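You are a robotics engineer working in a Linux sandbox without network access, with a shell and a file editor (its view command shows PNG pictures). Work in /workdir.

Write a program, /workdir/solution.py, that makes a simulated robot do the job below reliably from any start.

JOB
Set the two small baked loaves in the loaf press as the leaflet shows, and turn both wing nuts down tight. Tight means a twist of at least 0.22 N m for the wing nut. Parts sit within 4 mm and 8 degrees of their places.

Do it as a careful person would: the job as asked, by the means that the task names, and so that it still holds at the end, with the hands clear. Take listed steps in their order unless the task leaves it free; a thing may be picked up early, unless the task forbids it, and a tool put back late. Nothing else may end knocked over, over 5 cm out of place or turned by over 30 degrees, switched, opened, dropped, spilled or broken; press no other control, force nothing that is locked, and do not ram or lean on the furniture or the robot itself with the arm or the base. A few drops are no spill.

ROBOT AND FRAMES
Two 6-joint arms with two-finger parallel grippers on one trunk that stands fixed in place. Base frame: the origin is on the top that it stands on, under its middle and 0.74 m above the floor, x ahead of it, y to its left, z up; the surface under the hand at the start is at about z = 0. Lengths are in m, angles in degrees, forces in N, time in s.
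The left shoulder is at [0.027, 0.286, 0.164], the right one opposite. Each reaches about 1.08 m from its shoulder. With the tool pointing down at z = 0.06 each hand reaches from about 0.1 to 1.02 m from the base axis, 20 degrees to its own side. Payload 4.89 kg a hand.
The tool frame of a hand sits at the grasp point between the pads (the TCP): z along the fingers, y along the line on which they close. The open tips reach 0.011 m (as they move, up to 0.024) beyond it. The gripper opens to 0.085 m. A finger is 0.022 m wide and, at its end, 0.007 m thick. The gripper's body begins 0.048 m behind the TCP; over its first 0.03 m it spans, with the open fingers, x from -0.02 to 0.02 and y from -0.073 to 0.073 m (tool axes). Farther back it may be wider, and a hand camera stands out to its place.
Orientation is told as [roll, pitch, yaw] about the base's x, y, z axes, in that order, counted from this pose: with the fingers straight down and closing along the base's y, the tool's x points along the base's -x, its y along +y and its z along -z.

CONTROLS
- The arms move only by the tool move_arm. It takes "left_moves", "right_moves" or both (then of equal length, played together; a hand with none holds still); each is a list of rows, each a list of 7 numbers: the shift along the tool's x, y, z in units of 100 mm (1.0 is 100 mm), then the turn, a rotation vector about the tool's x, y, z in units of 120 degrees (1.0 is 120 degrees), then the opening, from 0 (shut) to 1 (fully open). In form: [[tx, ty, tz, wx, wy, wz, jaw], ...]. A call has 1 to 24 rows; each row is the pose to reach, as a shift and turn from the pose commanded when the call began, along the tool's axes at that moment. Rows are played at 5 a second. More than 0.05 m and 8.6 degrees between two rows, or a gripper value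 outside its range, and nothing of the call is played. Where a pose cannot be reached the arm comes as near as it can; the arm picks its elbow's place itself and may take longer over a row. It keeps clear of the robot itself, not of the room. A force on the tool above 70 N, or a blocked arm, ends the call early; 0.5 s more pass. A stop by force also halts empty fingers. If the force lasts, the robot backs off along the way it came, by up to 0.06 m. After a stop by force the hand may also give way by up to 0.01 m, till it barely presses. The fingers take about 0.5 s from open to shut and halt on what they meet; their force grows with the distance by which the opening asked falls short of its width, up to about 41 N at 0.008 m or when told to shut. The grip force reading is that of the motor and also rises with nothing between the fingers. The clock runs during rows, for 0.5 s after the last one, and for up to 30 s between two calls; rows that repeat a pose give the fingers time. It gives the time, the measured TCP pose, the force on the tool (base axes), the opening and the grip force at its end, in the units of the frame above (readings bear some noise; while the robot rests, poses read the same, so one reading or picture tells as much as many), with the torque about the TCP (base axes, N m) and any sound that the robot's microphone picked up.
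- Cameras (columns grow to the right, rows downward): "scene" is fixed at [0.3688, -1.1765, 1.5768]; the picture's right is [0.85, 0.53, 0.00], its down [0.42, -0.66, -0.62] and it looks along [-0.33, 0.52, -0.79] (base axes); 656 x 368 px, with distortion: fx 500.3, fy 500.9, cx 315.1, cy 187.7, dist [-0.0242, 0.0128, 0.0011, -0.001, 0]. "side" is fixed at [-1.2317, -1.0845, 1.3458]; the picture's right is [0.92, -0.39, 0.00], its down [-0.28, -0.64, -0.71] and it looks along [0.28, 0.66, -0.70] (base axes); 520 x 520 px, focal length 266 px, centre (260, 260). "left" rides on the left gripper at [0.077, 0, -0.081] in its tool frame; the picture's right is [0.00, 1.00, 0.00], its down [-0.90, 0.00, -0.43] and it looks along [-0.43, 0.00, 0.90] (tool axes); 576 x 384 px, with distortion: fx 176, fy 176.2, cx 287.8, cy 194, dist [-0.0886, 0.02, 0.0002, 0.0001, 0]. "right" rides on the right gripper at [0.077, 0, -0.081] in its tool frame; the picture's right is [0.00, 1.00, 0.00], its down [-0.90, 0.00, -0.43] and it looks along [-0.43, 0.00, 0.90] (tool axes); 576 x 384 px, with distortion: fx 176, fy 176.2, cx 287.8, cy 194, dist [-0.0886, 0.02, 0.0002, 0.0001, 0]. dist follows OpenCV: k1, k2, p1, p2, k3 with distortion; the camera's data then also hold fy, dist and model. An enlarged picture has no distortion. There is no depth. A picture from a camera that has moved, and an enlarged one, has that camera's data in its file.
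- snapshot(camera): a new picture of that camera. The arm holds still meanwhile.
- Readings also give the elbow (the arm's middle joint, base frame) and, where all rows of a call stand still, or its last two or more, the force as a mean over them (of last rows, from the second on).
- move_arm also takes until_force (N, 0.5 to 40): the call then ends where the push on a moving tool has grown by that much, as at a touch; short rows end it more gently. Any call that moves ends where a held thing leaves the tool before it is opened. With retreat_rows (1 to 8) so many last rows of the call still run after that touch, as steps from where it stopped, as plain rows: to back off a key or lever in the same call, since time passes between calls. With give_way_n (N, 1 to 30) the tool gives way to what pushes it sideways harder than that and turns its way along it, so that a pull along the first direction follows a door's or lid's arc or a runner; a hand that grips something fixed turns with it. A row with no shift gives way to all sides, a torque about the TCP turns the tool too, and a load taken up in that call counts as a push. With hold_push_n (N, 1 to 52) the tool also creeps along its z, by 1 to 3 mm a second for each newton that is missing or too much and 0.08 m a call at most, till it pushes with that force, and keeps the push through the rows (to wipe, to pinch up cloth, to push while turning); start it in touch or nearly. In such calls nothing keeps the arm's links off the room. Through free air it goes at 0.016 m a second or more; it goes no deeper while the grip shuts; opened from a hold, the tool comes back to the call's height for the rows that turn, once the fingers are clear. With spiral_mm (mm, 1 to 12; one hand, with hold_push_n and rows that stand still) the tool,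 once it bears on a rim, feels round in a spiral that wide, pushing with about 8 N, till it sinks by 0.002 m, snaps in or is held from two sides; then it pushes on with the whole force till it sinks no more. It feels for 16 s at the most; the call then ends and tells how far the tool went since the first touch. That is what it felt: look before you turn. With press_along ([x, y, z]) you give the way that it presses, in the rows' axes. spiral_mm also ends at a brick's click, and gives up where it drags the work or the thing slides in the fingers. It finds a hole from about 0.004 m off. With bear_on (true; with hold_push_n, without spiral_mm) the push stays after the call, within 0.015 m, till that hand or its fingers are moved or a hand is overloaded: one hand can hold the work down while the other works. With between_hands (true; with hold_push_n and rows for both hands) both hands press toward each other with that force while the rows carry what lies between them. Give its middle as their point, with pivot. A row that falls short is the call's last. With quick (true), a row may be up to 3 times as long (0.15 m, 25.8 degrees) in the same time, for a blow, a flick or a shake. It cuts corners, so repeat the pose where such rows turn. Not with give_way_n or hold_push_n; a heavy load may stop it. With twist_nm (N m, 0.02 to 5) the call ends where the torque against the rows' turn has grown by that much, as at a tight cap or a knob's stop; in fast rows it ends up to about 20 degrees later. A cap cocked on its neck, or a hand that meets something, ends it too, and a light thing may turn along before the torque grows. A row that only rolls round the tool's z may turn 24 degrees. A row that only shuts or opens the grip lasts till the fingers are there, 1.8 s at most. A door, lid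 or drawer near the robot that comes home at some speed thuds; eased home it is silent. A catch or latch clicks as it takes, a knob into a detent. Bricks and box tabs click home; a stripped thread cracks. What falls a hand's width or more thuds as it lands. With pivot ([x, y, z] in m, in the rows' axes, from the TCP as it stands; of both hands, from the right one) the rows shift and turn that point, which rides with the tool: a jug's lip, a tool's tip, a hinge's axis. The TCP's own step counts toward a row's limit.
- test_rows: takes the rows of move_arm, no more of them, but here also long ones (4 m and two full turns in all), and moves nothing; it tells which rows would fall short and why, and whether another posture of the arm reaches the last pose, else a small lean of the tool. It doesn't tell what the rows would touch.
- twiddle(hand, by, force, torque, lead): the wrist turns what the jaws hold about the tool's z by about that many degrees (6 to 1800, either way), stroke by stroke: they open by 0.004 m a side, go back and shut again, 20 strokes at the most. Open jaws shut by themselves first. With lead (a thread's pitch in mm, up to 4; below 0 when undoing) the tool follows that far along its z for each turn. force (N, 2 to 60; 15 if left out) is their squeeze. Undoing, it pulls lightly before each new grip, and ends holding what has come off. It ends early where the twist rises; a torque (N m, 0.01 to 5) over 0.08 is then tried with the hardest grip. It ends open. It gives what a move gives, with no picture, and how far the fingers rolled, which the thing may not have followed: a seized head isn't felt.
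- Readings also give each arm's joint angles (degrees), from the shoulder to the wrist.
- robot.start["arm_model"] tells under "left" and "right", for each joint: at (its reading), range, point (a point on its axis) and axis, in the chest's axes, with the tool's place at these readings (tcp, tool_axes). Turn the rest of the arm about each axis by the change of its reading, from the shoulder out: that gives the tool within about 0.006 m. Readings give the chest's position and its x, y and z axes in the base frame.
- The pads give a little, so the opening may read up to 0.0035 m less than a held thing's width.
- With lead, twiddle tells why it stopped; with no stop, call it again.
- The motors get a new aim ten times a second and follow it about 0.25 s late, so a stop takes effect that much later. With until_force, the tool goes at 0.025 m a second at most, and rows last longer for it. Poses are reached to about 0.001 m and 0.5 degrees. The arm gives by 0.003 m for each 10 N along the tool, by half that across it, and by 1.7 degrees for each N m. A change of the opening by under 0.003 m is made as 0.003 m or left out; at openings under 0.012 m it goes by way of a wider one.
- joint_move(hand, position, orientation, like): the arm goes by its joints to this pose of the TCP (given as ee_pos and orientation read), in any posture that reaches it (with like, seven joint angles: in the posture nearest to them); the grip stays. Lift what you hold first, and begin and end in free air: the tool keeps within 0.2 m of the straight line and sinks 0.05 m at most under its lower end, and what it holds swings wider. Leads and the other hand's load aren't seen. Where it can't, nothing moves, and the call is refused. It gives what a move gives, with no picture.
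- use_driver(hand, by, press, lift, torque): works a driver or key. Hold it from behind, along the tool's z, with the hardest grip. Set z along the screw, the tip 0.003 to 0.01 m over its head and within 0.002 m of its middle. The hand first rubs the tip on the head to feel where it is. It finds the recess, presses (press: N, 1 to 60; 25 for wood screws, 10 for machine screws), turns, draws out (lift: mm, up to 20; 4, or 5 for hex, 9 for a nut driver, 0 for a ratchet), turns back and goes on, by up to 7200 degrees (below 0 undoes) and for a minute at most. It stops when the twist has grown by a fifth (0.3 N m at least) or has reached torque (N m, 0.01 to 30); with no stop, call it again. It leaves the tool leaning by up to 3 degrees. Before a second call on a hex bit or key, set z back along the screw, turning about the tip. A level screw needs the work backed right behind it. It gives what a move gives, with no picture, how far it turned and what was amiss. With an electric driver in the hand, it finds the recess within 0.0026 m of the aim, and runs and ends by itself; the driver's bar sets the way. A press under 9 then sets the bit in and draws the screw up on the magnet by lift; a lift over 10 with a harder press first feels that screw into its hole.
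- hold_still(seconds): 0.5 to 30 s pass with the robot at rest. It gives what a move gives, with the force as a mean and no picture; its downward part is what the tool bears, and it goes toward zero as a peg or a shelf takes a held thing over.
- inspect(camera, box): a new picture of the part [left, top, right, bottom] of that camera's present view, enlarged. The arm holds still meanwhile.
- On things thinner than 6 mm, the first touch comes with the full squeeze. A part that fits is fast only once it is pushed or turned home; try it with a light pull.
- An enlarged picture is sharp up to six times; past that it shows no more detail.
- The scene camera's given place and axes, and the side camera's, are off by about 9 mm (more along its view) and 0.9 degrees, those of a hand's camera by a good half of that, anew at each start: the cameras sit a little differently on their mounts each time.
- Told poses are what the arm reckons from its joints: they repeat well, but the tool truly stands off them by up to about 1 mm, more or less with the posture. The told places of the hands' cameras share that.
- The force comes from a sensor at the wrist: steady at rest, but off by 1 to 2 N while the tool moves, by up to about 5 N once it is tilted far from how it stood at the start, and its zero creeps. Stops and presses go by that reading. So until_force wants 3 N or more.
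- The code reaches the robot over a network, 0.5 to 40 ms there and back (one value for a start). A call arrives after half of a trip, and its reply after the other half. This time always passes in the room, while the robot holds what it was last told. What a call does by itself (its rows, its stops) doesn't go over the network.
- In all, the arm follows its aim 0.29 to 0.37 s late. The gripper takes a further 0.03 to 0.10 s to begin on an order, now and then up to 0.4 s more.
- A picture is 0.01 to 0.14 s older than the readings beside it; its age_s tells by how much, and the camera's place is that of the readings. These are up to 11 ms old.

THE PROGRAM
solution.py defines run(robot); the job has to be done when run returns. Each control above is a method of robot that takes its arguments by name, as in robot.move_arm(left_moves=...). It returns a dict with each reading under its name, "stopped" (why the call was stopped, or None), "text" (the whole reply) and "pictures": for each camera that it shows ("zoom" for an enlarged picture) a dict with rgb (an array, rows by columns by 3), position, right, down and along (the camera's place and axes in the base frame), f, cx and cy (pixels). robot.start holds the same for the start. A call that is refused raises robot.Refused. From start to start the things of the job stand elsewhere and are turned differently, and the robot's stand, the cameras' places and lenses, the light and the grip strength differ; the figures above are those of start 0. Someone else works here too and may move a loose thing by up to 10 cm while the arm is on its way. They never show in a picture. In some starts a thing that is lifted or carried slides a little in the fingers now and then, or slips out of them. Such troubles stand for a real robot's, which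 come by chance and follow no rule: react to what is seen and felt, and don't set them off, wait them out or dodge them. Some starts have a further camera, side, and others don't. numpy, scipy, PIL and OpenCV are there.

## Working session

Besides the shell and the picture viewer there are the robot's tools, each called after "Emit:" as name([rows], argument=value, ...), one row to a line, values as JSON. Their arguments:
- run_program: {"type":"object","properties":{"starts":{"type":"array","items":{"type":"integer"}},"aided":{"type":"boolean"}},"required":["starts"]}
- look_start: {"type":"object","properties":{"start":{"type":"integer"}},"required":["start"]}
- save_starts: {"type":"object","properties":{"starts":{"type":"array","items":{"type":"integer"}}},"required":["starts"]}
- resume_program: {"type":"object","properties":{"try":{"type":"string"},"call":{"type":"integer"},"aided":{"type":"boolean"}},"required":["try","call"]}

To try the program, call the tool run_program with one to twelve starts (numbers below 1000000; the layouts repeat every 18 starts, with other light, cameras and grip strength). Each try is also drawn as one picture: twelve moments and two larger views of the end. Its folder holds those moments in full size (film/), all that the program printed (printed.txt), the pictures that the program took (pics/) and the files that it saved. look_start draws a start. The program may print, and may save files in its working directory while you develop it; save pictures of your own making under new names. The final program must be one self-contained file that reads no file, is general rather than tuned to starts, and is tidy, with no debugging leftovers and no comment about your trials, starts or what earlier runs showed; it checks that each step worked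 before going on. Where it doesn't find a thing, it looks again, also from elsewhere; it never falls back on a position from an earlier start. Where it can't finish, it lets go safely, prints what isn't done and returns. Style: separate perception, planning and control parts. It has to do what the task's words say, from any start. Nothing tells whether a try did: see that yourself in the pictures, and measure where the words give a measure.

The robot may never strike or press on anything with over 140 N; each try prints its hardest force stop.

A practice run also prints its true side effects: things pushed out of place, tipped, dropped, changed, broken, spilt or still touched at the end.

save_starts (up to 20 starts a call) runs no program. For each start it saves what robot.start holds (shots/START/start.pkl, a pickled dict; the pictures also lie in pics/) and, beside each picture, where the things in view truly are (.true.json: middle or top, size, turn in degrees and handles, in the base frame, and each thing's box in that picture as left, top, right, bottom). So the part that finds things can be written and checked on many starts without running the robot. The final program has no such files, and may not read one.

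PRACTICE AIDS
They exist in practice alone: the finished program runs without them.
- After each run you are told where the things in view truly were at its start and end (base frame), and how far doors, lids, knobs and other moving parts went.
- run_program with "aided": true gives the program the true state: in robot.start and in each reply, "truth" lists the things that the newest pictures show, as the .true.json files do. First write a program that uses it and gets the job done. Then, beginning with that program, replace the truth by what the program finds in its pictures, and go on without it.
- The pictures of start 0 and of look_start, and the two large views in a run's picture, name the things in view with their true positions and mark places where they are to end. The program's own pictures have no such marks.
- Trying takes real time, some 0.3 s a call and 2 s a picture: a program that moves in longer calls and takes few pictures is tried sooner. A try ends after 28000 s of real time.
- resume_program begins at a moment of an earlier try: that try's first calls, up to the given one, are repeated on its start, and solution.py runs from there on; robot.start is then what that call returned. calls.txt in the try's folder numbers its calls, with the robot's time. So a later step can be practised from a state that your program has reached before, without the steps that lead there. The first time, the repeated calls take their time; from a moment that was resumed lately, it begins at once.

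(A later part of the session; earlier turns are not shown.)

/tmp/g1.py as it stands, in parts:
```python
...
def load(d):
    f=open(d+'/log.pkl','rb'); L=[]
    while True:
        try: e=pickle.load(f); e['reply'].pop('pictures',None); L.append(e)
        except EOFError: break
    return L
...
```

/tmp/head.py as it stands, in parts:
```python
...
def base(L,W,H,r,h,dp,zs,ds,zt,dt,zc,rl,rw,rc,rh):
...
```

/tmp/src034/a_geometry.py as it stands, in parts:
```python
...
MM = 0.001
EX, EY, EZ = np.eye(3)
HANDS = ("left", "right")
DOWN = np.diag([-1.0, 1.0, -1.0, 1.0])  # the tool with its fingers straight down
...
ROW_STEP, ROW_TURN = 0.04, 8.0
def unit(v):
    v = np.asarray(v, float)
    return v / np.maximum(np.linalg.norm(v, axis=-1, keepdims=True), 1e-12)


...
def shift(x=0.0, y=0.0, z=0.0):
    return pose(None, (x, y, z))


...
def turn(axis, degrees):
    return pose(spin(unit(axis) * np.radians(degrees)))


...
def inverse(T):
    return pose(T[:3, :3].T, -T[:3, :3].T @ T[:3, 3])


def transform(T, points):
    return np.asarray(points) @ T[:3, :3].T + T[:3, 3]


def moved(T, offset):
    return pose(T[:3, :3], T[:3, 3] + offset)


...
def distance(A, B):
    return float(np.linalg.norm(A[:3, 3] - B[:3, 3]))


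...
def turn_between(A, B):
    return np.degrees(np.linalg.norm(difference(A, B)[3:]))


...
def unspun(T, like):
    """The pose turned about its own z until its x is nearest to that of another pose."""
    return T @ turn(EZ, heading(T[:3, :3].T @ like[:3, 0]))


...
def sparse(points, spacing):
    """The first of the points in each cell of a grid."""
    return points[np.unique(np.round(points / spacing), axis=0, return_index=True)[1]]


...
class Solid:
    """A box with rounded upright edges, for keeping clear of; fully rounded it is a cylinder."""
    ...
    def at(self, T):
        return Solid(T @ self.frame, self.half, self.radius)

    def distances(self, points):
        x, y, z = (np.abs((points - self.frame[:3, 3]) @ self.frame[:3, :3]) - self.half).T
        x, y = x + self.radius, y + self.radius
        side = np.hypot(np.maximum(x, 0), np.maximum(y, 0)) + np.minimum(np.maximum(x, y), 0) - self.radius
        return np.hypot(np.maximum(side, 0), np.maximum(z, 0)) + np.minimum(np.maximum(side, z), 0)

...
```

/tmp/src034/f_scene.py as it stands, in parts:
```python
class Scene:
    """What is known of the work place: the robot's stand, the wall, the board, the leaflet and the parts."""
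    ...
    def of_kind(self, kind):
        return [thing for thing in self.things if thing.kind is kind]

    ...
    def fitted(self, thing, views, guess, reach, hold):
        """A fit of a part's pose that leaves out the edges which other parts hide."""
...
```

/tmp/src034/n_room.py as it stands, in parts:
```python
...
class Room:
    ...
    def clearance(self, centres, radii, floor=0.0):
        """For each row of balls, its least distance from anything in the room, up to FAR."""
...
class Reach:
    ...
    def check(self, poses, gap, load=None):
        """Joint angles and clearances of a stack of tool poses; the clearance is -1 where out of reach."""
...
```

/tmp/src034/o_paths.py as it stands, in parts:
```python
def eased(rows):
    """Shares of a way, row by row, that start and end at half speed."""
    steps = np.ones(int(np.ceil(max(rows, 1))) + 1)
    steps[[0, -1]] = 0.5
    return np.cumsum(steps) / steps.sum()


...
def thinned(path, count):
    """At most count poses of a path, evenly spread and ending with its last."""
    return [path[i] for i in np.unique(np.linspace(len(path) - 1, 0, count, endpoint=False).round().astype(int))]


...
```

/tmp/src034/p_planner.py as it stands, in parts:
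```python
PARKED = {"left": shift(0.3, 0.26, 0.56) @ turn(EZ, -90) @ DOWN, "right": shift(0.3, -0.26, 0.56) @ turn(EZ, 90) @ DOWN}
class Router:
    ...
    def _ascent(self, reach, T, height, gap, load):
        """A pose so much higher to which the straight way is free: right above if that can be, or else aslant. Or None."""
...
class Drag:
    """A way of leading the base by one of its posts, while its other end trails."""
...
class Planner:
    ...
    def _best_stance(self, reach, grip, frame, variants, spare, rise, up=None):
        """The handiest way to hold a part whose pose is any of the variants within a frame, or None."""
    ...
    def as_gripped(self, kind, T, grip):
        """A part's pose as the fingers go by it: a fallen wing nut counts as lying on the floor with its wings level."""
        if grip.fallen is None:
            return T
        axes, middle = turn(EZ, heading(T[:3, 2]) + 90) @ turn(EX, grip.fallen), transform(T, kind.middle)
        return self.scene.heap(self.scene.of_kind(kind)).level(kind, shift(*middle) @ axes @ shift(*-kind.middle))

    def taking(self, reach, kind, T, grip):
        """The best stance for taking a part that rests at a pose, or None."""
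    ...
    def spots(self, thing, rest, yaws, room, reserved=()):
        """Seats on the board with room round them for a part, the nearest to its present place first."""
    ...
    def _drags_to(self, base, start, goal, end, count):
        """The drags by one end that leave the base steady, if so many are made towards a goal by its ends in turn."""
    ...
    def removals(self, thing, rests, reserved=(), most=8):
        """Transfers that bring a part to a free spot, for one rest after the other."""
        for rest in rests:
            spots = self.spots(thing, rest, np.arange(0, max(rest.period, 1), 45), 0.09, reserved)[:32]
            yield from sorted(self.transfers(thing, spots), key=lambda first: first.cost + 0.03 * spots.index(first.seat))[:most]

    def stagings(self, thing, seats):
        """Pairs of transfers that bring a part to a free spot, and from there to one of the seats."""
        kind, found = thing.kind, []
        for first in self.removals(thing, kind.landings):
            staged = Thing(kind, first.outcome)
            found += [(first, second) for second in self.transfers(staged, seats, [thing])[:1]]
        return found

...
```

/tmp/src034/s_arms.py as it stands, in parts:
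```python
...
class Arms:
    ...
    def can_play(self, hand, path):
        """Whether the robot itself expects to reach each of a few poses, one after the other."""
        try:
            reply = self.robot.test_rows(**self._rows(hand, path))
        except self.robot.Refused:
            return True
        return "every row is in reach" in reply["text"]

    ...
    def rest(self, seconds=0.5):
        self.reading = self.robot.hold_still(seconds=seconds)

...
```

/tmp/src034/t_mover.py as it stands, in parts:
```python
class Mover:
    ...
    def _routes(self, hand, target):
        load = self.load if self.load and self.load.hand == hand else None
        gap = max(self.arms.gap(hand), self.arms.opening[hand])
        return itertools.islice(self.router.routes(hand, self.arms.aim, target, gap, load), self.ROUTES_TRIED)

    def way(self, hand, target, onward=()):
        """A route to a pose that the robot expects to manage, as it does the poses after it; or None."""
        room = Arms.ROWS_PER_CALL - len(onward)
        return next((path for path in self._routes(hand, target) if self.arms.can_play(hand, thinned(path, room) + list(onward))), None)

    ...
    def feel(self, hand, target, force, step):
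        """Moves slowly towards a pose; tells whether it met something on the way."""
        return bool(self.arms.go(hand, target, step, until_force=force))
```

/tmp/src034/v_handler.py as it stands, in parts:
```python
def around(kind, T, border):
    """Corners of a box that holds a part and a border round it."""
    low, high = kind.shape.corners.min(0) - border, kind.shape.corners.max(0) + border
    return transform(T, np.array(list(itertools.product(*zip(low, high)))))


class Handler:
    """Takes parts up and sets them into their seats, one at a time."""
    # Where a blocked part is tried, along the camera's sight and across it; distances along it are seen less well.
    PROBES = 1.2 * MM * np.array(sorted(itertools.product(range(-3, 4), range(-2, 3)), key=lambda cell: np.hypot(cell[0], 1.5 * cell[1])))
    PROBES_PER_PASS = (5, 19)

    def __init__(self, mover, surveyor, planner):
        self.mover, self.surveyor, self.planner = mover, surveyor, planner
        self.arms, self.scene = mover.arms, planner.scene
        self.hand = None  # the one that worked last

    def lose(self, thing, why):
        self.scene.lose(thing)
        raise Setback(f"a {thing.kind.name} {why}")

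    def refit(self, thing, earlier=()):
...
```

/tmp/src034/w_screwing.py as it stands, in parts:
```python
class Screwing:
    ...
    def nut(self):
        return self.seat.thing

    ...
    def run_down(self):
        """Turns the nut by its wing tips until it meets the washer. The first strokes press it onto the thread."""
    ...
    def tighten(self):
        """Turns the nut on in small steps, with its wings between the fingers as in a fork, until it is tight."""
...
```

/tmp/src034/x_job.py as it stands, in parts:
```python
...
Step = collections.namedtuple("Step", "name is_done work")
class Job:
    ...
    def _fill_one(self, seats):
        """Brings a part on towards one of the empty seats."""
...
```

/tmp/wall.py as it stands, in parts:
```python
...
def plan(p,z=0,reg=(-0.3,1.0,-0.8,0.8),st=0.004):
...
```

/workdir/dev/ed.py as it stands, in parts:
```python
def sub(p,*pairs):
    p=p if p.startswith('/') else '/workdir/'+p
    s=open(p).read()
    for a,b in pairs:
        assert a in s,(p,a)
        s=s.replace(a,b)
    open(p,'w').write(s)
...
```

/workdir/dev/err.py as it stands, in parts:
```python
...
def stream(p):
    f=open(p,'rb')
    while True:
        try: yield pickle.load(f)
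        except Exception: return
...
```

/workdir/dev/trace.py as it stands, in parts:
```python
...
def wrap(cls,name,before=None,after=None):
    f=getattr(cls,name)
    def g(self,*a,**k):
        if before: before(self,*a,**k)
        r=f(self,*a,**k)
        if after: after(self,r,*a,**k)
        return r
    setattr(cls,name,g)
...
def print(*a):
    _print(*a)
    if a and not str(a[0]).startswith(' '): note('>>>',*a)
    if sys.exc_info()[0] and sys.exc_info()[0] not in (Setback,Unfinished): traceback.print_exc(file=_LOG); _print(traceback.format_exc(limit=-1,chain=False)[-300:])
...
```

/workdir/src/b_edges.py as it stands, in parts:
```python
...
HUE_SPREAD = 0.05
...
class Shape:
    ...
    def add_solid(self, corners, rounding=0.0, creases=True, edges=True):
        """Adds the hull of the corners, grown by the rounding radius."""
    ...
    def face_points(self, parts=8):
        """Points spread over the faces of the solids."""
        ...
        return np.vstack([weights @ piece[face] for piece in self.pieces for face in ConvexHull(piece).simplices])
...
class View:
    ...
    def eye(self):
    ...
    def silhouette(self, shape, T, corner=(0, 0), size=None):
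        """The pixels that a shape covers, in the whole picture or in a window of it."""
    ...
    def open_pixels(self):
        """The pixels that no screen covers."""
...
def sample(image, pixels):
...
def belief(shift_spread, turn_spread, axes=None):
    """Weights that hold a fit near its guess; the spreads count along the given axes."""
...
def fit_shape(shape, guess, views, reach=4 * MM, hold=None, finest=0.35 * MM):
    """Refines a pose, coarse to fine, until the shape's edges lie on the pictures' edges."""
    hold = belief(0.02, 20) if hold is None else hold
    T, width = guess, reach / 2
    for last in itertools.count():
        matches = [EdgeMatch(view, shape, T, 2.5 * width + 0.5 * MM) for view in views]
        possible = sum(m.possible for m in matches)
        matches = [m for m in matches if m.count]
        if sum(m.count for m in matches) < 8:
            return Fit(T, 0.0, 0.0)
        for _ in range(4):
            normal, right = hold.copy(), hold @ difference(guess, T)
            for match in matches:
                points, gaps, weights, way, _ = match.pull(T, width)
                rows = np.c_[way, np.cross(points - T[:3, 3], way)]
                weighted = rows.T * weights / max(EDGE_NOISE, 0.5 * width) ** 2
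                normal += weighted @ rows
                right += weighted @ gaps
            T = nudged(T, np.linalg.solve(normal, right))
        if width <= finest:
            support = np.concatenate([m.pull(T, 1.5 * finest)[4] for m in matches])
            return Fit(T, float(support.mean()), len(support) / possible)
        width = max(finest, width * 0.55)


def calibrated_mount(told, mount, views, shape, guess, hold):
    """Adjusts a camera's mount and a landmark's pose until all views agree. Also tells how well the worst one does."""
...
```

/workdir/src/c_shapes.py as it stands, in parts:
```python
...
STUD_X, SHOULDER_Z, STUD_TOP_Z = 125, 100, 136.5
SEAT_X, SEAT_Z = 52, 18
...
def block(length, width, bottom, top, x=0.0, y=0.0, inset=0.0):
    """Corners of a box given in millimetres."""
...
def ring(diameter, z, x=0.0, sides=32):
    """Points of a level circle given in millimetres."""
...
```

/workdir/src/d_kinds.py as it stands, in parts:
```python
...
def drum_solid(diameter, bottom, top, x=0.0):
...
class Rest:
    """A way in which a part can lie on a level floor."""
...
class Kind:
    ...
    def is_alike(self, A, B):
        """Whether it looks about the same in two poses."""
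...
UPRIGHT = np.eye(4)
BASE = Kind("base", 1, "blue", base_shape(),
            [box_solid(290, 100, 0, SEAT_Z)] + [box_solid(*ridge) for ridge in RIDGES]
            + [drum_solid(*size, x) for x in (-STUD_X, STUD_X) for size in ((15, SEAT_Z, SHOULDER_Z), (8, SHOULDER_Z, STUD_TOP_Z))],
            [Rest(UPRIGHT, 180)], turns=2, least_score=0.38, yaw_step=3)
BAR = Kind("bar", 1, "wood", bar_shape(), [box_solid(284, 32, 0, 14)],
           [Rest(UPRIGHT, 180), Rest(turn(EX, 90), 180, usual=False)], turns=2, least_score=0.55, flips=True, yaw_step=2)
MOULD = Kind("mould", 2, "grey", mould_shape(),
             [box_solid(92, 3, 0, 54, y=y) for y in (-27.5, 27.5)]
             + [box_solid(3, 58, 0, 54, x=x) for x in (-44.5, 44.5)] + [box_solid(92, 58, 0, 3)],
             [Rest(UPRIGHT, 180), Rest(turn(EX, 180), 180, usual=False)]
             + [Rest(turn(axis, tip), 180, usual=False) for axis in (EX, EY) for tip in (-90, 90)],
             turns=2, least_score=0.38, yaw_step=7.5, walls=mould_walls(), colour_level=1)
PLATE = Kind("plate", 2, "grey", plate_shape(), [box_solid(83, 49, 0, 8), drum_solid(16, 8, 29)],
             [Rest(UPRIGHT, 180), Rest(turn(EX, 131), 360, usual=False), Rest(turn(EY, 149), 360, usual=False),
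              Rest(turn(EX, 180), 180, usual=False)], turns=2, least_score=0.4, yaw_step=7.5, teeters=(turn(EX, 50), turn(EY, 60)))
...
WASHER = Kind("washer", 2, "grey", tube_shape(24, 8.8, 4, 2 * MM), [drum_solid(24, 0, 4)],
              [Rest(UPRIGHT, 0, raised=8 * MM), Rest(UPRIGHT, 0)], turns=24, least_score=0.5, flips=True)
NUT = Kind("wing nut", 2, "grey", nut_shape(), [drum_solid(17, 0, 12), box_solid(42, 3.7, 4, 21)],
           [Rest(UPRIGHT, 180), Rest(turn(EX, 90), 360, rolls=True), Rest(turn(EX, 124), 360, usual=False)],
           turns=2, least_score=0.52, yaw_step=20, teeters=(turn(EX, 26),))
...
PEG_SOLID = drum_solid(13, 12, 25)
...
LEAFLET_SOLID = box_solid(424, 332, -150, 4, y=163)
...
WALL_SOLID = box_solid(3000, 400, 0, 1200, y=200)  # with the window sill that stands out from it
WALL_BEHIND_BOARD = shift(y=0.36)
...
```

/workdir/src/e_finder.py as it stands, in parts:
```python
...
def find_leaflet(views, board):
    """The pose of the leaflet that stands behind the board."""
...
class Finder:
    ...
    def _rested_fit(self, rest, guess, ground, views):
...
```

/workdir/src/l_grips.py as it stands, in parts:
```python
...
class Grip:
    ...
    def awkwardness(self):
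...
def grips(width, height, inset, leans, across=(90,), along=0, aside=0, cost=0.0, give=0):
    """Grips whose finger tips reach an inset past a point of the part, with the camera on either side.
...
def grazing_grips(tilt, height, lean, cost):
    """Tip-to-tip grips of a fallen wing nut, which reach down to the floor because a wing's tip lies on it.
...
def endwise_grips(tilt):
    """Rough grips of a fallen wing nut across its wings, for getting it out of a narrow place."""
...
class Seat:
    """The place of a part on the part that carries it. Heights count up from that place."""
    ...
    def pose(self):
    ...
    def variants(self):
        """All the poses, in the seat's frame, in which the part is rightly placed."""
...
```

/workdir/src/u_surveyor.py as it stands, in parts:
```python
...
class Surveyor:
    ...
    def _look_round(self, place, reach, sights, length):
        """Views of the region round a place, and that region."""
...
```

```bash
cd /workdir && python3 -c "import black" ; python3 -c "import yapf"; python3 -c "import autopep8"; which ruff; awk 'length>120{print FILENAME":"FNR":"$0}' src/*.py | sed 's/^src\///; s/_[a-z]*\.py//'
```

```text
b:145:                fits[key] = np.exp(-((hues - first - along[..., None] * (last - first)) ** 2).sum(2) / (2 * HUE_SPREAD ** 2))
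b:146:            total = sum(fits.values()) - np.minimum(fits["blue"], fits["grey"]) + 1e-4  # glare makes these two look alike
b:190:        total += share[..., None] * cv2.warpAffine(view.rgb, warp, size, flags=cv2.INTER_CUBIC, borderMode=cv2.BORDER_REPLICATE)
b:305:                rows = np.c_[-way @ tool_axes, -np.cross(points - view.eye, way) @ tool_axes, way, np.cross(points - T[:3, 3], way)]
c:10:RIDGES = [ridge for side, end in itertools.product((-1, 1), repeat=2) for ridge in (  # length, width, bottom, top, x and y
c:11:    (3, 66, 17, 22, side * SEAT_X + end * 48.5, 0), *((35, 3, 17, 22, side * SEAT_X + end * 29.5, y) for y in (-31.5, 31.5)))]
c:32:    return MM * np.array([(sx * (length / 2 - radius) + radius * np.cos(a), sy * (width / 2 - radius) + radius * np.sin(a), z)
c:70:        shape.add_solid(block(88, 2, 0, 54, y=side * 27.7), edges=False).add_solid(block(2, 54, 0, 54, x=side * 44.6), edges=False)
d:4:    return Solid(shift(x * MM, y * MM, (bottom + top) / 2 * MM), MM * np.array([length, width, top - bottom]) / 2, radius * MM)
d:46:        self.surface = sparse(np.vstack([self.skin, self.shape.face_points()]), np.clip(self.radius / 14, 2 * MM, 7 * MM))
d:47:        self.centre = np.average([solid.frame[:3, 3] for solid in self.solids], 0, [solid.half.prod() for solid in self.solids])  # of its mass
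d:64:        return [rest for rest in self.rests if rest.usual and not rest.raised] + [Rest(tip, 360) for tip in self.teeters]
d:86:            + [drum_solid(*size, x) for x in (-STUD_X, STUD_X) for size in ((15, SEAT_Z, SHOULDER_Z), (8, SHOULDER_Z, STUD_TOP_Z))],
d:89:           [Rest(UPRIGHT, 180), Rest(turn(EX, 90), 180, usual=False)], turns=2, least_score=0.55, flips=True, yaw_step=2)
d:98:              Rest(turn(EX, 180), 180, usual=False)], turns=2, least_score=0.4, yaw_step=7.5, teeters=(turn(EX, 50), turn(EY, 60)))
d:104:              [Rest(UPRIGHT, 0), Rest(turn(EX, 90), 180, rolls=True)], turns=24, least_score=0.5, flips=True, yaw_step=22.5)
e:24:        return tuple(np.rint((points[..., k] - grid[0, 0]) / self.step).astype(int) for k, grid in ((1, self.y), (0, self.x)))
e:31:            known = sum((view.silhouette(thing.kind.shape, thing.pose) for thing in besides), np.zeros_like(view.filled, np.uint8))
e:32:            shown = sample((view.open_pixels() & (cv2.dilate(known, np.ones((5, 5))) == 0)).astype(np.uint8), pixels) > 0
e:94:    TIPPINGS = [np.array([np.eye(3)] + [turn(axis, step)[:3, :3] for axis in ring(2000, 0, sides=24)]) for step in (8, 8, 8, 8, 4, 2, 1)]
e:111:        near = [solid for solid in self.solids if (solid.low < points.max(0) + 0.02).all() and (solid.high > points.min(0) - 0.02).all()]
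e:178:    hold = belief([spread, spread, 0.15 * MM], [0.15, 0.15, 20]) if level else belief([spread, spread, 4 * MM], [7, 7, 20])
e:188:    return sum((match.pull(T, 1.2 * MM)[4] - 0.25).sum() for match in matches if match.count) / (len(views) * len(walls.samples))
e:216:        for rests, ground, besides in ((usual, self.floor, self.alike), (unusual, self.floor, self.alike), (piled, self.heap, ())):
e:237:        """The poses of the good fits, the best first, without those that lie in the place of a known or a better one."""
e:241:            if fit.score > least_score and all(np.hypot(*(middle - taken)[:2]) > min(0.6 * self.kind.radius, 0.03) for taken in middles):
e:280:                    best = max(best, self._rested_fit(rest, moved(guess, way), ground, views), key=lambda fit: fit.score)
e:300:        """What speaks against a pose: it is rare, nothing carries it, a known part has the same colour there, or it has been refuted."""
e:303:        refutations = sum(self.kind.is_alike(T, refuted) for thing in self.scene.of_kind(self.kind) for refuted in thing.refuted)
f:27:        return self.LEAFLET_HEIGHT if self.leaflet is None else self.PRESS_HEIGHT if self.base.lost else self.LOOSE_HEIGHT
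f:31:        return self.fixtures + [WALL_SOLID.at(self.wall)] + ([] if self.leaflet is None else [LEAFLET_SOLID.at(self.leaflet)])
l:33:        return transform(self.tool, [(x, y * self.width, reach) for x in (-11 * MM, 11 * MM) for y in (-0.5, 0.5)])[:, 2].min()
l:42:    return [Grip(shift(along * MM, aside * MM, height * MM) @ turn(EZ, way - 90) @ turn(EY, lean) @ DOWN @ turn(EZ, side) @ tips,
l:55:    return [Grip(inverse(tip) @ level @ grip.tool, grip.width, grip.cost, fallen=tilt) for grip in grips(42, 0, 0, [lean], (0,), cost=cost)]
l:63:    return [replace(grip, tool=inverse(tip) @ middle @ grip.tool, fallen=tilt) for grip in grips(17, 2.5, 0, [0, 25], cost=8.0)]
l:73:    "loaf": (grips(73, 33, 8, [0, 30, 36, 42, 50], across=(0,), give=9) + grips(41, 33, 8, [0, 15, 30], cost=4.0, give=7)
l:79:               + [replace(grip, tool=shift(z=15 * MM) @ turn(EX, 90) @ grip.tool) for grip in grips(30, 0, 6, [0], cost=3.0)]),
l:85:                 + grazing_grips(124, 4.2, 20, 0.0) + grazing_grips(124, 4.2, 34, 1.5) + endwise_grips(90) + endwise_grips(124)),
l:156:    return Seat(WASHER, base, shift(side * STUD_X * MM, 0, 114 * MM), entry=(STUD_TOP_Z - 114) * MM, finger_floor=1.5 * MM, any_turn=True)
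l:161:    return Seat(NUT, base, shift(side * STUD_X * MM, 0, 125 * MM), entry=(STUD_TOP_Z - 125) * MM, release=1.5 * MM, any_turn=True)
n:47:    squares = (centres ** 2).sum(-1)[:, :, None] + (other_centres ** 2).sum(-1)[:, None] - 2 * centres @ other_centres.swapaxes(1, 2)
p:24:        """A pose so much higher to which the straight way is free: right above if that can be, or else aslant. Or None."""
p:46:                ends[lift] = [self._ascent(low, T, floor + self.WANTED + 2 * MM + lift - z, gap, points) for T, z in zip((start, target), lowest)]
p:145:    """The level poses of a base that is swung about its rear end towards a goal for its front post, and then drawn up to it."""
p:150:    stages = [(share * swung, 0) for share in eased(abs(swung) / 3)] + [(swung, share * pull) for share in eased(pull / 0.015)]
p:151:    return np.array([shift(*foot[:2], post[2]) @ turn(EZ, yaw + a) @ shift(x=rear + way) for a, way in [(0, 0)] + stages])
p:192:        """A part's pose as the fingers go by it: a fallen wing nut counts as lying on the floor with its wings level."""
p:204:            stance = self._best_stance(reach, grip, self.as_gripped(kind, T, grip), kind.symmetries, spare, self.PICK_RISE)
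p:232:        grid = np.array([(x, y, 2 * half[2]) for x in np.arange(-half[0], half[0], 0.01) for y in np.arange(-half[1], half[1], 0.01)])
p:237:            lying, points = moved(lying, -EZ * points[:, 2].min()), points[points[:, 2] < points[:, 2].min() + 0.03][::3]
p:240:            gaps = np.min([solid.distances(outlines.reshape(-1, 3)) for solid in solids], 0).reshape(outlines.shape[:2]).min(1)
p:245:        return [Seat(kind, None, self.scene.board @ shift(*cell), entry=0.0, release=0.5 * MM, any_turn=kind.is_round or kind is NUT,
p:255:        studs = transform(T, [(side * STUD_X * MM, 0, 0) for side in (-1, 1)] + [(0, side * 0.03, 0) for side in (-1, 1)])
p:267:        """Drags that begin a series after which the base lies steady near one of the places; the shorter series first."""
p:270:                yield from sorted((drag for end in BASE.symmetries for drag in self._drags_to(base, base.pose, goal, end, count)), key=cost)
p:286:            drag = Drag(base, hand, grip, self._best_stance(reach, grip, start, end[None], 0.025, self.PICK_RISE), trail)
p:287:            if drag.pick and reach.check(np.array([*drag.tools, trail[-1] @ grip.tool]), drag.pick.opening)[1].min() > 5 * MM:
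p:294:            yield from sorted(self.transfers(thing, spots), key=lambda first: first.cost + 0.03 * spots.index(first.seat))[:most]
p:313:        return next((grip.awkwardness for grip in grips if any(self.taking(reach, kind, T, grip) for reach in reaches)), np.inf)
p:316:        """Transfers for a part that is stuck: its own to where it can be taken better, and those of neighbours that are in the way."""
p:318:        removals = list(self.removals(thing, kind.landings + [rest for rest in kind.rests if not rest.usual], most=None))
p:319:        gains = [(now - self.awkwardness(kind, own.outcome, [thing]), own) for own in {own.seat: own for own in removals[::-1]}.values()]
p:332:        staged = sorted((pair for task in tasks for pair in self.stagings(*task)), key=lambda pair: cost(pair[0]) + 2 * pair[1].cost)
p:349:                    found.append((1e-5 * np.abs(rolls).max() + 0.01 * distance(axis, PARKED[hand]) - clearance.min(), hand, first))
s:54:                done = np.argmin([distance(T, self.aim[hand]) / ROW_STEP + turn_between(T, self.aim[hand]) / ROW_TURN for T in rows])
s:90:            turned = min((vector + laps * 360 * unit(vector) for laps in (0, -1, 1)), key=lambda v: np.linalg.norm(v - turned))
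s:119:        self.lens = np.array([[picture["f"], 0, picture["cx"]], [0, picture.get("fy", picture["f"]), picture["cy"]], [0, 0, 1]])
t:19:        return next((path for path in self._routes(hand, target) if self.arms.can_play(hand, thinned(path, room) + list(onward))), None)
u:69:        self.scene.pegs = [PEG_SOLID.at(shift(*washer.middle[:2])) for washer in self.scene.of_kind(WASHER) if not washer.lost]
u:76:        self.scene.board, self.scene.wall, self.scene.leaflet = board, board @ WALL_BEHIND_BOARD, find_leaflet(views, board)
u:79:        """Checks the loose parts that the views show, and finds the given lost ones and those that have gone from their places."""
u:88:                nearest = min((thing for thing in wanted if thing.lost), key=lambda thing: thing.pose is not None and distance(thing.pose, T))
u:99:            found = calibrated_mount(camera.told_mount, moved(camera.told_mount, offset), views + overlooks, BAR.shape, bar, hold)
u:112:        for pull, swerve, share, extra in itertools.product((0, 0.06, 0.12, 0.2), (0, 30, -30, 180), (1, 0.6, 0), (0, 0.02, 0.04, 0.07)):
u:130:        views, region = self._look_round(place * [1, 1, 0] + 0.02 * EZ, 0.12 + thing.kind.radius, self.SEARCH_SIGHTS, 0.33)
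u:167:        if board is not None and (distance(board, self.scene.board) > 5 * MM or turn_between(board, self.scene.board) > 1.5):
v:12:    PROBES = 1.2 * MM * np.array(sorted(itertools.product(range(-3, 4), range(-2, 3)), key=lambda cell: np.hypot(cell[0], 1.5 * cell[1])))
v:65:        """Raises one end of the base and sets it down at the end of a trail. Where the base then lies has to be seen anew."""
v:114:        fit = self.scene.fitted(thing, [view], guess, 2.5 * MM, belief([1.5 * MM, 0.4 * MM, 0.5 * MM], [1.5, 2, 1.5], tool))
v:128:        fit = self.scene.fitted(base, [view], base.pose, 3 * MM, belief([1.5 * MM, 1.5 * MM, 0.15 * MM], [0.1, 0.1, 0.5]))
v:136:        aside, up, yaw = {BASE.name: (0.6, 0.15, 0.1), MOULD.name: (1.2, 0.15, 0.5), PLATE.name: (0.7, 0.7, 0.5)}[seat.host.kind.name]
v:137:        fit = self.scene.fitted(seat.host, [view], seat.host.pose, 2.5 * MM, belief([aside * MM, aside * MM, up * MM], [0.1, 0.1, yaw]))
v:154:        points = np.vstack([around(thing.kind, seat.pose @ seat.variants[0], 12 * MM), around(thing.kind, thing.pose, 8 * MM)])
v:160:        return replace(planned, tool=inverse(unspun(load.in_hand, inverse(planned.tool)) if seat.any_turn else load.in_hand))
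v:196:        """Lowers the held part to where it is let go, feeling round for the way in if it is blocked. Tells whether it got there."""
v:216:        seated = unspun(seat.pose, thing.pose) if seat.any_turn else min(upright, key=lambda T: turn_between(T, thing.pose))
v:251:        self.mover.feel(load.hand, moved(self.arms.aim[load.hand], -EZ * transform(load.thing.pose, load.thing.kind.skin)[:, 2].min()), 4, 5 * MM)
w:44:        guesses = [self.axis @ shift(z=self.height + rise) @ turn(EZ, self.yaw + yaw) for rise in (0, 3 * MM) for yaw in range(0, 180, 20)]
w:45:        fit = max((self.handler.scene.fitted(self.nut, [view], guess, 3 * MM, hold) for guess in guesses), key=lambda fit: fit.score)
x:11:    """Always works on the first of the leaflet's steps that is not done, and sets things in order after each setback."""
x:19:        self.scene = Scene([arm.points[0] for arm in kinematics.values()], [self.arms.pose(hand)[:3, 3] for hand in HANDS])
x:40:            Step("running the wing nuts down", lambda: all(nut.seated for nut in nuts), lambda: min(nuts, key=lambda nut: nut.seated).run_down()),
x:41:            Step("tightening the wing nuts", lambda: all(nut.tight for nut in nuts), lambda: min(nuts, key=lambda nut: nut.tight).tighten()),
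x:45:        return Step(name, lambda: all(seat.thing for seat in seats), lambda: self._fill_one([seat for seat in seats if not seat.thing]))
x:78:        """The cost of a transfer or a drag, with what speaks against trying the same again and against changing hands."""
x:79:        return plan.cost + 0.5 * self.doubts[plan.thing, plan.hand, id(plan.grip)] + 0.2 * (plan.hand != self.handler.hand)
x:154:        near = [seat for seat in seats if thing.pose is not None and np.hypot(*(seat.pose[:3, 3] - thing.middle)[:2]) < reach]
x:170:        for action in (withdraw, self._empty_hand, withdraw, *(functools.partial(self.mover.park, hand) for hand in HANDS)):Traceback (most recent call last):
  File "<string>", line 1, in <module>
    import black
ModuleNotFoundError: No module named 'black'
Traceback (most recent call last):
  File "<string>", line 1, in <module>
    import yapf
ModuleNotFoundError: No module named 'yapf'
Traceback (most recent call last):
  File "<string>", line 1, in <module>
    import autopep8
ModuleNotFoundError: No module named 'autopep8'
which: no ruff in (/usr/local/sbin:/usr/local/bin:/usr/sbin:/usr/bin:/sbin:/bin)
```

```bash
cd /workdir && rm -rf /tmp/src035a && cp -r src /tmp/src035a && cat > /tmp/wrap.txt <<'EOF'
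@b:145
                misses = hues - first - along[..., None] * (last - first)
                fits[key] = np.exp(-(misses ** 2).sum(2) / (2 * HUE_SPREAD ** 2))
@b:146
            total = sum(fits.values()) - np.minimum(fits["blue"], fits["grey"]) + 1e-4  # glare makes these look alike
@b:190
        warped = cv2.warpAffine(view.rgb, warp, size, flags=cv2.INTER_CUBIC, borderMode=cv2.BORDER_REPLICATE)
        total += share[..., None] * warped
@b:305
                rows = np.c_[-way @ tool_axes, -np.cross(points - view.eye, way) @ tool_axes,
                             way, np.cross(points - T[:3, 3], way)]
@c:10
RIDGES = [ridge for side, end in itertools.product((-1, 1), repeat=2)  # length, width, bottom, top, x and y
@c:11
          for ridge in ((3, 66, 17, 22, side * SEAT_X + end * 48.5, 0),
                        (35, 3, 17, 22, side * SEAT_X + end * 29.5, -31.5),
                        (35, 3, 17, 22, side * SEAT_X + end * 29.5, 31.5))]
@c:32
    dx, dy = length / 2 - radius, width / 2 - radius
    return MM * np.array([(sx * dx + radius * np.cos(a), sy * dy + radius * np.sin(a), z)
@c:70
        shape.add_solid(block(88, 2, 0, 54, y=side * 27.7), edges=False)
        shape.add_solid(block(2, 54, 0, 54, x=side * 44.6), edges=False)
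@d:4
    middle, size = MM * np.array([x, y, (bottom + top) / 2]), MM * np.array([length, width, top - bottom])
    return Solid(shift(*middle), size / 2, radius * MM)
@d:46
        spacing = np.clip(self.radius / 14, 2 * MM, 7 * MM)
        self.surface = sparse(np.vstack([self.skin, self.shape.face_points()]), spacing)
@d:47
        masses = [solid.half.prod() for solid in self.solids]
        self.centre = np.average([solid.frame[:3, 3] for solid in self.solids], 0, masses)
@d:64
        steady = [rest for rest in self.rests if rest.usual and not rest.raised]
        return steady + [Rest(tip, 360) for tip in self.teeters]
@d:86
            + [drum_solid(*size, x) for x in (-STUD_X, STUD_X)
               for size in ((15, SEAT_Z, SHOULDER_Z), (8, SHOULDER_Z, STUD_TOP_Z))],
@d:89
           [Rest(UPRIGHT, 180), Rest(turn(EX, 90), 180, usual=False)],
           turns=2, least_score=0.55, flips=True, yaw_step=2)
@d:98
              Rest(turn(EX, 180), 180, usual=False)],
             turns=2, least_score=0.4, yaw_step=7.5, teeters=(turn(EX, 50), turn(EY, 60)))
@d:104
              [Rest(UPRIGHT, 0), Rest(turn(EX, 90), 180, rolls=True)],
              turns=24, least_score=0.5, flips=True, yaw_step=22.5)
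@e:24
        steps = np.rint((points[..., :2] - [self.x[0, 0], self.y[0, 0]]) / self.step).astype(int)
        return steps[..., 1], steps[..., 0]
@e:31
            known = np.zeros_like(view.filled, np.uint8)
            for thing in besides:
                known |= view.silhouette(thing.kind.shape, thing.pose)
@e:32
            free = view.open_pixels() & (cv2.dilate(known, np.ones((5, 5))) == 0)
            shown = sample(free.astype(np.uint8), pixels) > 0
@e:94
    TIPPINGS = [np.array([np.eye(3)] + [turn(axis, step)[:3, :3] for axis in ring(2000, 0, sides=24)])
                for step in (8, 8, 8, 8, 4, 2, 1)]
@e:111
        low, high = points.min(0) - 0.02, points.max(0) + 0.02
        near = [solid for solid in self.solids if (solid.low < high).all() and (solid.high > low).all()]
@e:178
    rise, tilt = (0.15 * MM, 0.15) if level else (4 * MM, 7)
    hold = belief([spread, spread, rise], [tilt, tilt, 20])
@e:188
    support = sum((match.pull(T, 1.2 * MM)[4] - 0.25).sum() for match in matches if match.count)
    return support / (len(views) * len(walls.samples))
@e:216
        stages = ((usual, self.floor, self.alike), (unusual, self.floor, self.alike), (piled, self.heap, ()))
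        for rests, ground, besides in stages:
@e:237
        """The poses of the good fits, the best first, without those in the place of a known part or a better fit."""
@e:241
            nearest = min((np.hypot(*(middle - taken)[:2]) for taken in middles), default=np.inf)
            if fit.score > least_score and nearest > min(0.6 * self.kind.radius, 0.03):
@e:280
                    again = self._rested_fit(rest, moved(guess, way), ground, views)
                    best = max(best, again, key=lambda fit: fit.score)
@e:300
        """What speaks against a pose: it is rare, unsupported or refuted, or a known part has its colour there."""
@e:303
        refutations = sum(self.kind.is_alike(T, refuted)
                          for thing in self.scene.of_kind(self.kind) for refuted in thing.refuted)
@f:27
        if self.leaflet is None:
            return self.LEAFLET_HEIGHT
        return self.PRESS_HEIGHT if self.base.lost else self.LOOSE_HEIGHT
@f:31
        leaflets = [] if self.leaflet is None else [LEAFLET_SOLID.at(self.leaflet)]
        return self.fixtures + [WALL_SOLID.at(self.wall)] + leaflets
@l:33
        corners = [(x, y * self.width, reach) for x in (-11 * MM, 11 * MM) for y in (-0.5, 0.5)]
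        return transform(self.tool, corners)[:, 2].min()
@l:42
    point = shift(along * MM, aside * MM, height * MM)
    return [Grip(point @ turn(EZ, way - 90) @ turn(EY, lean) @ DOWN @ turn(EZ, side) @ tips,
@l:55
    return [replace(grip, tool=inverse(tip) @ level @ grip.tool, fallen=tilt)
            for grip in grips(42, 0, 0, [lean], across=(0,), cost=cost)]
@l:63
    return [replace(grip, tool=inverse(tip) @ middle @ grip.tool, fallen=tilt)
            for grip in grips(17, 2.5, 0, [0, 25], cost=8.0)]
@l:73
    "loaf": (grips(73, 33, 8, [0, 30, 36, 42, 50], across=(0,), give=9)
             + grips(41, 33, 8, [0, 15, 30], cost=4.0, give=7)
@l:79
               + [replace(grip, tool=shift(z=15 * MM) @ turn(EX, 90) @ grip.tool)     # lying: by its ends
                  for grip in grips(30, 0, 6, [0], cost=3.0)]),
@l:85
                 + grazing_grips(124, 4.2, 20, 0.0) + grazing_grips(124, 4.2, 34, 1.5)
                 + endwise_grips(90) + endwise_grips(124)),
@l:156
    return Seat(WASHER, base, shift(side * STUD_X * MM, 0, 114 * MM), entry=(STUD_TOP_Z - 114) * MM,
                finger_floor=1.5 * MM, any_turn=True)
@l:161
    return Seat(NUT, base, shift(side * STUD_X * MM, 0, 125 * MM), entry=(STUD_TOP_Z - 125) * MM,
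                release=1.5 * MM, any_turn=True)
@n:47
    squares = (centres ** 2).sum(-1)[:, :, None] + (other_centres ** 2).sum(-1)[:, None]
    squares = squares - 2 * centres @ other_centres.swapaxes(1, 2)
@p:24
        """A pose so much higher to which the straight way is free, right above or else aslant; or None."""
@p:46
                level = floor + self.WANTED + 2 * MM + lift
                ends[lift] = [self._ascent(low, T, level - z, gap, points) for T, z in zip((start, target), lowest)]
@p:145
    """The level poses of a base that is swung about its rear end towards a goal, and then drawn up to it."""
@p:150
    stages = [(0, 0)] + [(share * swung, 0) for share in eased(abs(swung) / 3)]
    stages += [(swung, share * pull) for share in eased(pull / 0.015)]
@p:151
    return np.array([shift(*foot[:2], post[2]) @ turn(EZ, yaw + a) @ shift(x=rear + way) for a, way in stages])
@p:192
        """A part's pose as the fingers go by it: a fallen wing nut counts as lying with its wings level."""
@p:204
            frame = self.as_gripped(kind, T, grip)
            stance = self._best_stance(reach, grip, frame, kind.symmetries, spare, self.PICK_RISE)
@p:232
        grid = np.array([(x, y, 2 * half[2])
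                         for x in np.arange(-half[0], half[0], 0.01) for y in np.arange(-half[1], half[1], 0.01)])
@p:237
            bottom = points[:, 2].min()
            lying, points = moved(lying, -EZ * bottom), points[points[:, 2] < bottom + 0.03][::3]
@p:240
            gaps = np.min([solid.distances(outlines.reshape(-1, 3)) for solid in solids], 0)
            gaps = gaps.reshape(outlines.shape[:2]).min(1)
@p:245
        any_turn = kind.is_round or kind is NUT
        return [Seat(kind, None, self.scene.board @ shift(*cell), entry=0.0, release=0.5 * MM, any_turn=any_turn,
@p:255
        studs = transform(T, [(-STUD_X * MM, 0, 0), (STUD_X * MM, 0, 0), (0, -0.03, 0), (0, 0.03, 0)])
@p:267
        """The first drags of series that leave the base steady near one of the places; the shorter series first."""
@p:270
                drags = [drag for end in BASE.symmetries for drag in self._drags_to(base, base.pose, goal, end, count)]
                yield from sorted(drags, key=cost)
@p:286
            pick = self._best_stance(reach, grip, start, end[None], 0.025, self.PICK_RISE)
            drag = Drag(base, hand, grip, pick, trail)
@p:287
            if pick and reach.check(np.array([*drag.tools, trail[-1] @ grip.tool]), pick.opening)[1].min() > 5 * MM:
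@p:294
            transfers = self.transfers(thing, spots)
            yield from sorted(transfers, key=lambda first: first.cost + 0.03 * spots.index(first.seat))[:most]
@p:313
        possible = (grip for grip in grips if any(self.taking(reach, kind, T, grip) for reach in reaches))
        return next((grip.awkwardness for grip in possible), np.inf)
@p:316
        """Transfers for a stuck part: its own to where it can be taken better, and those of neighbours in its way."""
@p:318
        rests = kind.landings + [rest for rest in kind.rests if not rest.usual]
        best_for_spot = {own.seat: own for own in list(self.removals(thing, rests, most=None))[::-1]}
@p:319
        gains = [(now - self.awkwardness(kind, own.outcome, [thing]), own) for own in best_for_spot.values()]
@p:332
        staged = [pair for task in tasks for pair in self.stagings(*task)]
        staged.sort(key=lambda pair: cost(pair[0]) + 2 * pair[1].cost)
@p:349
                    cost = 1e-5 * np.abs(rolls).max() + 0.01 * distance(axis, PARKED[hand]) - clearance.min()
                    found.append((cost, hand, first))
@s:54
                aim = self.aim[hand]
                done = np.argmin([distance(T, aim) / ROW_STEP + turn_between(T, aim) / ROW_TURN for T in rows])
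@s:90
            same_turns = [vector + laps * 360 * unit(vector) for laps in (0, -1, 1)]
            turned = min(same_turns, key=lambda same: np.linalg.norm(same - turned))
@s:119
        fx, fy = picture["f"], picture.get("fy", picture["f"])
        self.lens = np.array([[fx, 0, picture["cx"]], [0, fy, picture["cy"]], [0, 0, 1]])
@t:19
        return next((path for path in self._routes(hand, target)
                     if self.arms.can_play(hand, thinned(path, room) + list(onward))), None)
@u:69
        washers = [washer for washer in self.scene.of_kind(WASHER) if not washer.lost]
        self.scene.pegs = [PEG_SOLID.at(shift(*washer.middle[:2])) for washer in washers]
@u:76
        self.scene.board, self.scene.wall = board, board @ WALL_BEHIND_BOARD
        self.scene.leaflet = find_leaflet(views, board)
@u:79
        """Finds the given lost parts in the views, and also the loose ones that have gone from their places."""
@u:88
                nearest = min((thing for thing in wanted if thing.lost),
                              key=lambda thing: thing.pose is not None and distance(thing.pose, T))
@u:99
            guess = moved(camera.told_mount, offset)
            found = calibrated_mount(camera.told_mount, guess, views + overlooks, BAR.shape, bar, hold)
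@u:112
        yieldings = itertools.product((0, 0.06, 0.12, 0.2), (0, 30, -30, 180), (1, 0.6, 0), (0, 0.02, 0.04, 0.07))
        for pull, swerve, share, extra in yieldings:
@u:130
        place, reach = place * [1, 1, 0] + 0.02 * EZ, 0.12 + thing.kind.radius
        views, region = self._look_round(place, reach, self.SEARCH_SIGHTS, 0.33)
@u:167
        known = self.scene.board
        if board is not None and (distance(board, known) > 5 * MM or turn_between(board, known) > 1.5):
@v:12
    PROBES = 1.2 * MM * np.array(sorted(itertools.product(range(-3, 4), range(-2, 3)),
                                        key=lambda cell: np.hypot(cell[0], 1.5 * cell[1])))
@v:65
        """Raises one end of the base and sets it down at the end of a trail, where it has to be seen anew."""
@v:114
        firm = belief([1.5 * MM, 0.4 * MM, 0.5 * MM], [1.5, 2, 1.5], tool)
        fit = self.scene.fitted(thing, [view], guess, 2.5 * MM, firm)
@v:128
        hold = belief([1.5 * MM, 1.5 * MM, 0.15 * MM], [0.1, 0.1, 0.5])
        fit = self.scene.fitted(base, [view], base.pose, 3 * MM, hold)
@v:136
        aside, up, yaw = self.HOST_SPREADS[seat.host.kind.name]
@v:137
        hold = belief([aside * MM, aside * MM, up * MM], [0.1, 0.1, yaw])
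        fit = self.scene.fitted(seat.host, [view], seat.host.pose, 2.5 * MM, hold)
@v:154
        points = np.vstack([around(thing.kind, seat.pose @ seat.variants[0], 12 * MM),
                            around(thing.kind, thing.pose, 8 * MM)])
@v:160
        in_hand = unspun(load.in_hand, inverse(planned.tool)) if seat.any_turn else load.in_hand
        return replace(planned, tool=inverse(in_hand))
@v:196
        """Lowers the held part, feeling round for the way in if it is blocked. Tells whether it got in."""
@v:216
        seated = min(upright, key=lambda T: turn_between(T, thing.pose))
        if seat.any_turn:
            seated = unspun(seat.pose, thing.pose)
@v:251
        height = transform(load.thing.pose, load.thing.kind.skin)[:, 2].min()
        self.mover.feel(load.hand, moved(self.arms.aim[load.hand], -height * EZ), 4, 5 * MM)
@w:44
        guesses = [self.axis @ shift(z=self.height + rise) @ turn(EZ, self.yaw + yaw)
                   for rise in (0, 3 * MM) for yaw in range(0, 180, 20)]
@w:45
        fits = [self.handler.scene.fitted(self.nut, [view], guess, 3 * MM, hold) for guess in guesses]
        fit = max(fits, key=lambda fit: fit.score)
@x:11
    """Works on the first of the leaflet's steps that is not done, and sets things in order after each setback."""
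@x:19
        feet, hands = [arm.points[0] for arm in kinematics.values()], [self.arms.pose(hand)[:3, 3] for hand in HANDS]
        self.scene = Scene(feet, hands)
@x:40
            Step("running the wing nuts down", lambda: all(nut.seated for nut in nuts),
                 lambda: next(nut for nut in nuts if not nut.seated).run_down()),
@x:41
            Step("tightening the wing nuts", lambda: all(nut.tight for nut in nuts),
                 lambda: next(nut for nut in nuts if not nut.tight).tighten()),
@x:45
        return Step(name, lambda: all(seat.thing for seat in seats),
                    lambda: self._fill_one([seat for seat in seats if not seat.thing]))
@x:78
        """The cost of a transfer or a drag, raised for trying the same again and for changing hands."""
@x:79
        doubts = self.doubts[plan.thing, plan.hand, id(plan.grip)]
        return plan.cost + 0.5 * doubts + 0.2 * (plan.hand != self.handler.hand)
@x:154
        near = [seat for seat in seats
                if thing.pose is not None and np.hypot(*(seat.pose[:3, 3] - thing.middle)[:2]) < reach]
@x:170
        parkings = [functools.partial(self.mover.park, hand) for hand in HANDS]
        for action in (withdraw, self._empty_hand, withdraw, *parkings):
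EOF
python3 - <<'EOF'
import glob,re
exec(open('/workdir/dev/ed.py').read())
items=re.split(r'^@(\w):(\d+)\n',open('/tmp/wrap.txt').read(),flags=re.M)[1:]
E=[(items[i],int(items[i+1]),items[i+2]) for i in range(0,len(items),3)]
for f,n,t in sorted(E,key=lambda e:(e[0],-e[1])):
    p=glob.glob(f'/workdir/src/{f}_*.py')[0]; L=open(p).read().split('\n'); assert len(L[n-1])>120,(f,n); L[n-1]=t.rstrip('\n'); open(p,'w').write('\n'.join(L))
sub('src/v_handler.py',("    PROBES_PER_PASS = (5, 19)\n","    PROBES_PER_PASS = (5, 19)\n    # How far the part that carries a seat may be off its record: aside and up in millimetres, and in its yaw.\n    HOST_SPREADS = {BASE.name: (0.6, 0.15, 0.1), MOULD.name: (1.2, 0.15, 0.5), PLATE.name: (0.7, 0.7, 0.5)}\n"))
sub('src/b_edges.py',("    for last in itertools.count():\n","    while True:\n"))
EOF
awk 'length>120{print FILENAME":"FNR":"$0}' src/*.py; sed -n 1,12p src/[b-x]*.py | head -0; grep -n -A1 "^# =====" src/*.py | grep -v "=====" | grep "#"
```

```text
src/a_geometry.py-14-# Geometry. Poses are 4 x 4 matrices, lengths are in metres and angles in degrees.
src/b_edges.py-4-# Perception: pictures, and fitting a known shape to their edges
src/c_shapes.py-4-# The parts of the loaf press. Each has its origin under its middle and x along its length.
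src/e_finder.py-4-# Perception: finding the board and the parts
src/l_grips.py-4-# Planning: how each part is held, and where it belongs
src/m_kinematics.py-4-# Planning: the arms' kinematics and the room that they take
src/s_arms.py-4-# Control: moving the arms and taking pictures
src/x_job.py-4-# The job
```

```bash
cd /workdir && python3 - <<'EOF'
exec(open('/workdir/dev/ed.py').read())
BAR='# '+'='*86+'\n'
def head(p,text):
    s=open(p).read().lstrip('\n'); open(p,'w').write('\n\n'+BAR+''.join('# '+l+'\n' for l in text.split('\n'))+BAR+'\n'+s)
s=open('src/a_geometry.py').read()
open('src/a_geometry.py','w').write('''"""Sets two baked loaves in the loaf press as its leaflet shows, and turns both wing nuts down tight.

The leaflet's order: the base, the moulds, the loaves, the pressing plates, the spacers, the bar, the washers
and the wing nuts.

Perception  finds the board and the parts by their colours, and fits their known shapes to the edges in the
            pictures of the hand cameras, which are first calibrated on the bar.
Planning    chooses a hand, a grip and a collision-free route for each part. A part that lies badly is first
            set down in a better way.
Control     moves the arms, looks at each part before it is taken, while it is held and after it is let go,
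            and searches for whatever is not where it should be.
"""
'''+s)
head('src/f_scene.py','Perception: the record of the work place')
head('src/o_paths.py','Planning: routes, and transfers of parts')
head('src/u_surveyor.py','Control: looking round')
head('src/v_handler.py','Control: taking parts up and putting them in place')
head('src/w_screwing.py','Control: turning the wing nuts')
sub('src/c_shapes.py',("# The parts of the loaf press. Each has its origin under its middle and x along its length.\n# Their measures are in millimetres.\n","# Perception: the shapes of the parts, with their measures in millimetres.\n# Each has its origin under its middle and x along its length.\n"))
EOF
python3 dev/build.py dev/trace.py dev/dumpfind.py; cat dev/mock.py | head -30; (cd /tmp && N=1 timeout 500 python3 /workdir/dev/mock.py 3 2>&1 | tail -8); timeout 200 python3 dev/fe.py 034_start140:survey 033_start130:survey 2>&1 | tail; ls data | tail -3
```

```text
2985 lines
"""mock.py STARTS: runs the job's logic and planning on a kinematic stand-in (no pictures)"""
exec(open('/workdir/dev/sv.py').read())
import pickle,sys,traceback,os
SC=pickle.load(open('/workdir/dev/scenes.pkl','rb')); KN={k.name:k for k in KINDS}
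class Mock:
    Refused=KeyboardInterrupt
    def __init__(s,n):
        s.start=pickle.load(open(f'/workdir/shots/{n%18}/start.pkl','rb')); s.r={k:v for k,v in s.start.items() if k!='pictures'}; s.r['stopped']=None; s.r['text']=''; s.rows=0; s.calls=0
        s.T={h:pose(rpy2R(s.r[h+'_orientation']),s.r[h+'_ee_pos']) for h in HANDS}; s.width=0; s.tw=0
    def test_rows(s,**k):
        assert all(len(v)<=24 for v in k.values()); return {'text':'every row is in reach'}
    def move_arm(s,**k):
        s.calls+=1; s.r['stopped']=None
        for h in HANDS:
            R=k.get(h+'_moves')
            if R:
                assert 1<=len(R)<=24; R=np.array(R); s.rows+=len(R); prev=np.eye(4)
                for r in R:
                    T=pose(spin(np.radians(r[3:6]*120)),r[:3]*.1); d=(inverse(prev)@T); roll=angle(d[:3,2],EZ)<.3 and distance(T,prev)<.003
                    assert distance(T,prev)<=0.05 and turn_between(T,prev)<=(24 if roll else 8.6),(distance(T,prev),turn_between(T,prev)); prev=T
                s.T[h]=s.T[h]@T; s.r[h+'_ee_pos']=s.T[h][:3,3].tolist(); s.r[h+'_orientation']=Rotation.from_matrix(s.T[h][:3,:3]@R0).as_euler('xyz',degrees=True).tolist()
                s.r[h+'_finger_gap']=max(R[-1,6]*.085,s.width if R[-1,6]==0 else 0); s.r[h+'_grip_force']=int(os.environ.get('N',35))
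                if 'twist_nm' in k:
                    s.tw+=1
                    if s.tw%12==0: s.r['stopped']='the torque grew'
                s.r[h+'_ft_torque']=[0,0,s.r[h+'_ft_torque'][2]+.05]
        return dict(s.r)
    def hold_still(s,seconds): s.calls+=1; return dict(s.r)
def mock_job(n,scene=None):
    m=Mock(n); job=Job(m); S=scene or SC[n]
Traceback (most recent call last):
  File "/workdir/dev/mock.py", line 56, in <module>
    m,job=mock_job(n); t0=time.time(); job.steps=job.steps[:int(os.environ.get('STEPS',99))]
          ~~~~~~~~^^^
  File "/workdir/dev/mock.py", line 30, in mock_job
    m=Mock(n); job=Job(m); S=scene or SC[n]
                                      ~~^^^
KeyError: 3
032_start123.pkl
032_start124.pkl
033_start133.pkl
```

```bash
cd /workdir && python3 -c "
import pickle; print(list(pickle.load(open('dev/scenes.pkl','rb'))))"; ls data | tr '\n' ' '; (cd /tmp && timeout 400 python3 /workdir/dev/mock.py 18 2>&1 | tail -5) & (timeout 300 python3 dev/fe.py 032_start123:survey 033_start133:survey 2>&1 | tail); wait
```

```text
[18, 19, 20, 21, 22, 23, 24, 25, 26, 30, 31, 33, 63, 64, 65, 68, 70, 71, 59]
017_start54.pkl 017_start55.pkl 017_start56.pkl 017_start57.pkl 017_start60.pkl 017_start62.pkl 017_start63.pkl 017_start64.pkl 017_start65.pkl 017_start66.pkl 017_start67.pkl 017_start68.pkl 027_start54.pkl 027_start56.pkl 027_start57.pkl 027_start58.pkl 027_start59.pkl 027_start62.pkl 027_start63.pkl 027_start66.pkl 027_start68.pkl 027_start69.pkl 027_start70.pkl 027_start71.pkl 030_start100.pkl 030_start101.pkl 030_start90.pkl 030_start91.pkl 030_start92.pkl 030_start93.pkl 030_start94.pkl 030_start95.pkl 030_start96.pkl 030_start97.pkl 030_start98.pkl 030_start99.pkl 032_start108.pkl 032_start111.pkl 032_start116.pkl 032_start120.pkl 032_start121.pkl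 032_start123.pkl 032_start124.pkl 033_start133.pkl 18  bas:l*[[0.036 0.004] 14] mou:l mou:l loa:r(1.7,30/30) loa:r(1.8,30/30) pla:r pla:r spa:l spa:l bar:l was:l was:l win:l win:l(3.0,0/64)* win:r | rows 3116 calls 506 cpu 66
032_start123 0 survey all 82s [] 
033_start133 0 survey all 80s [] 
```

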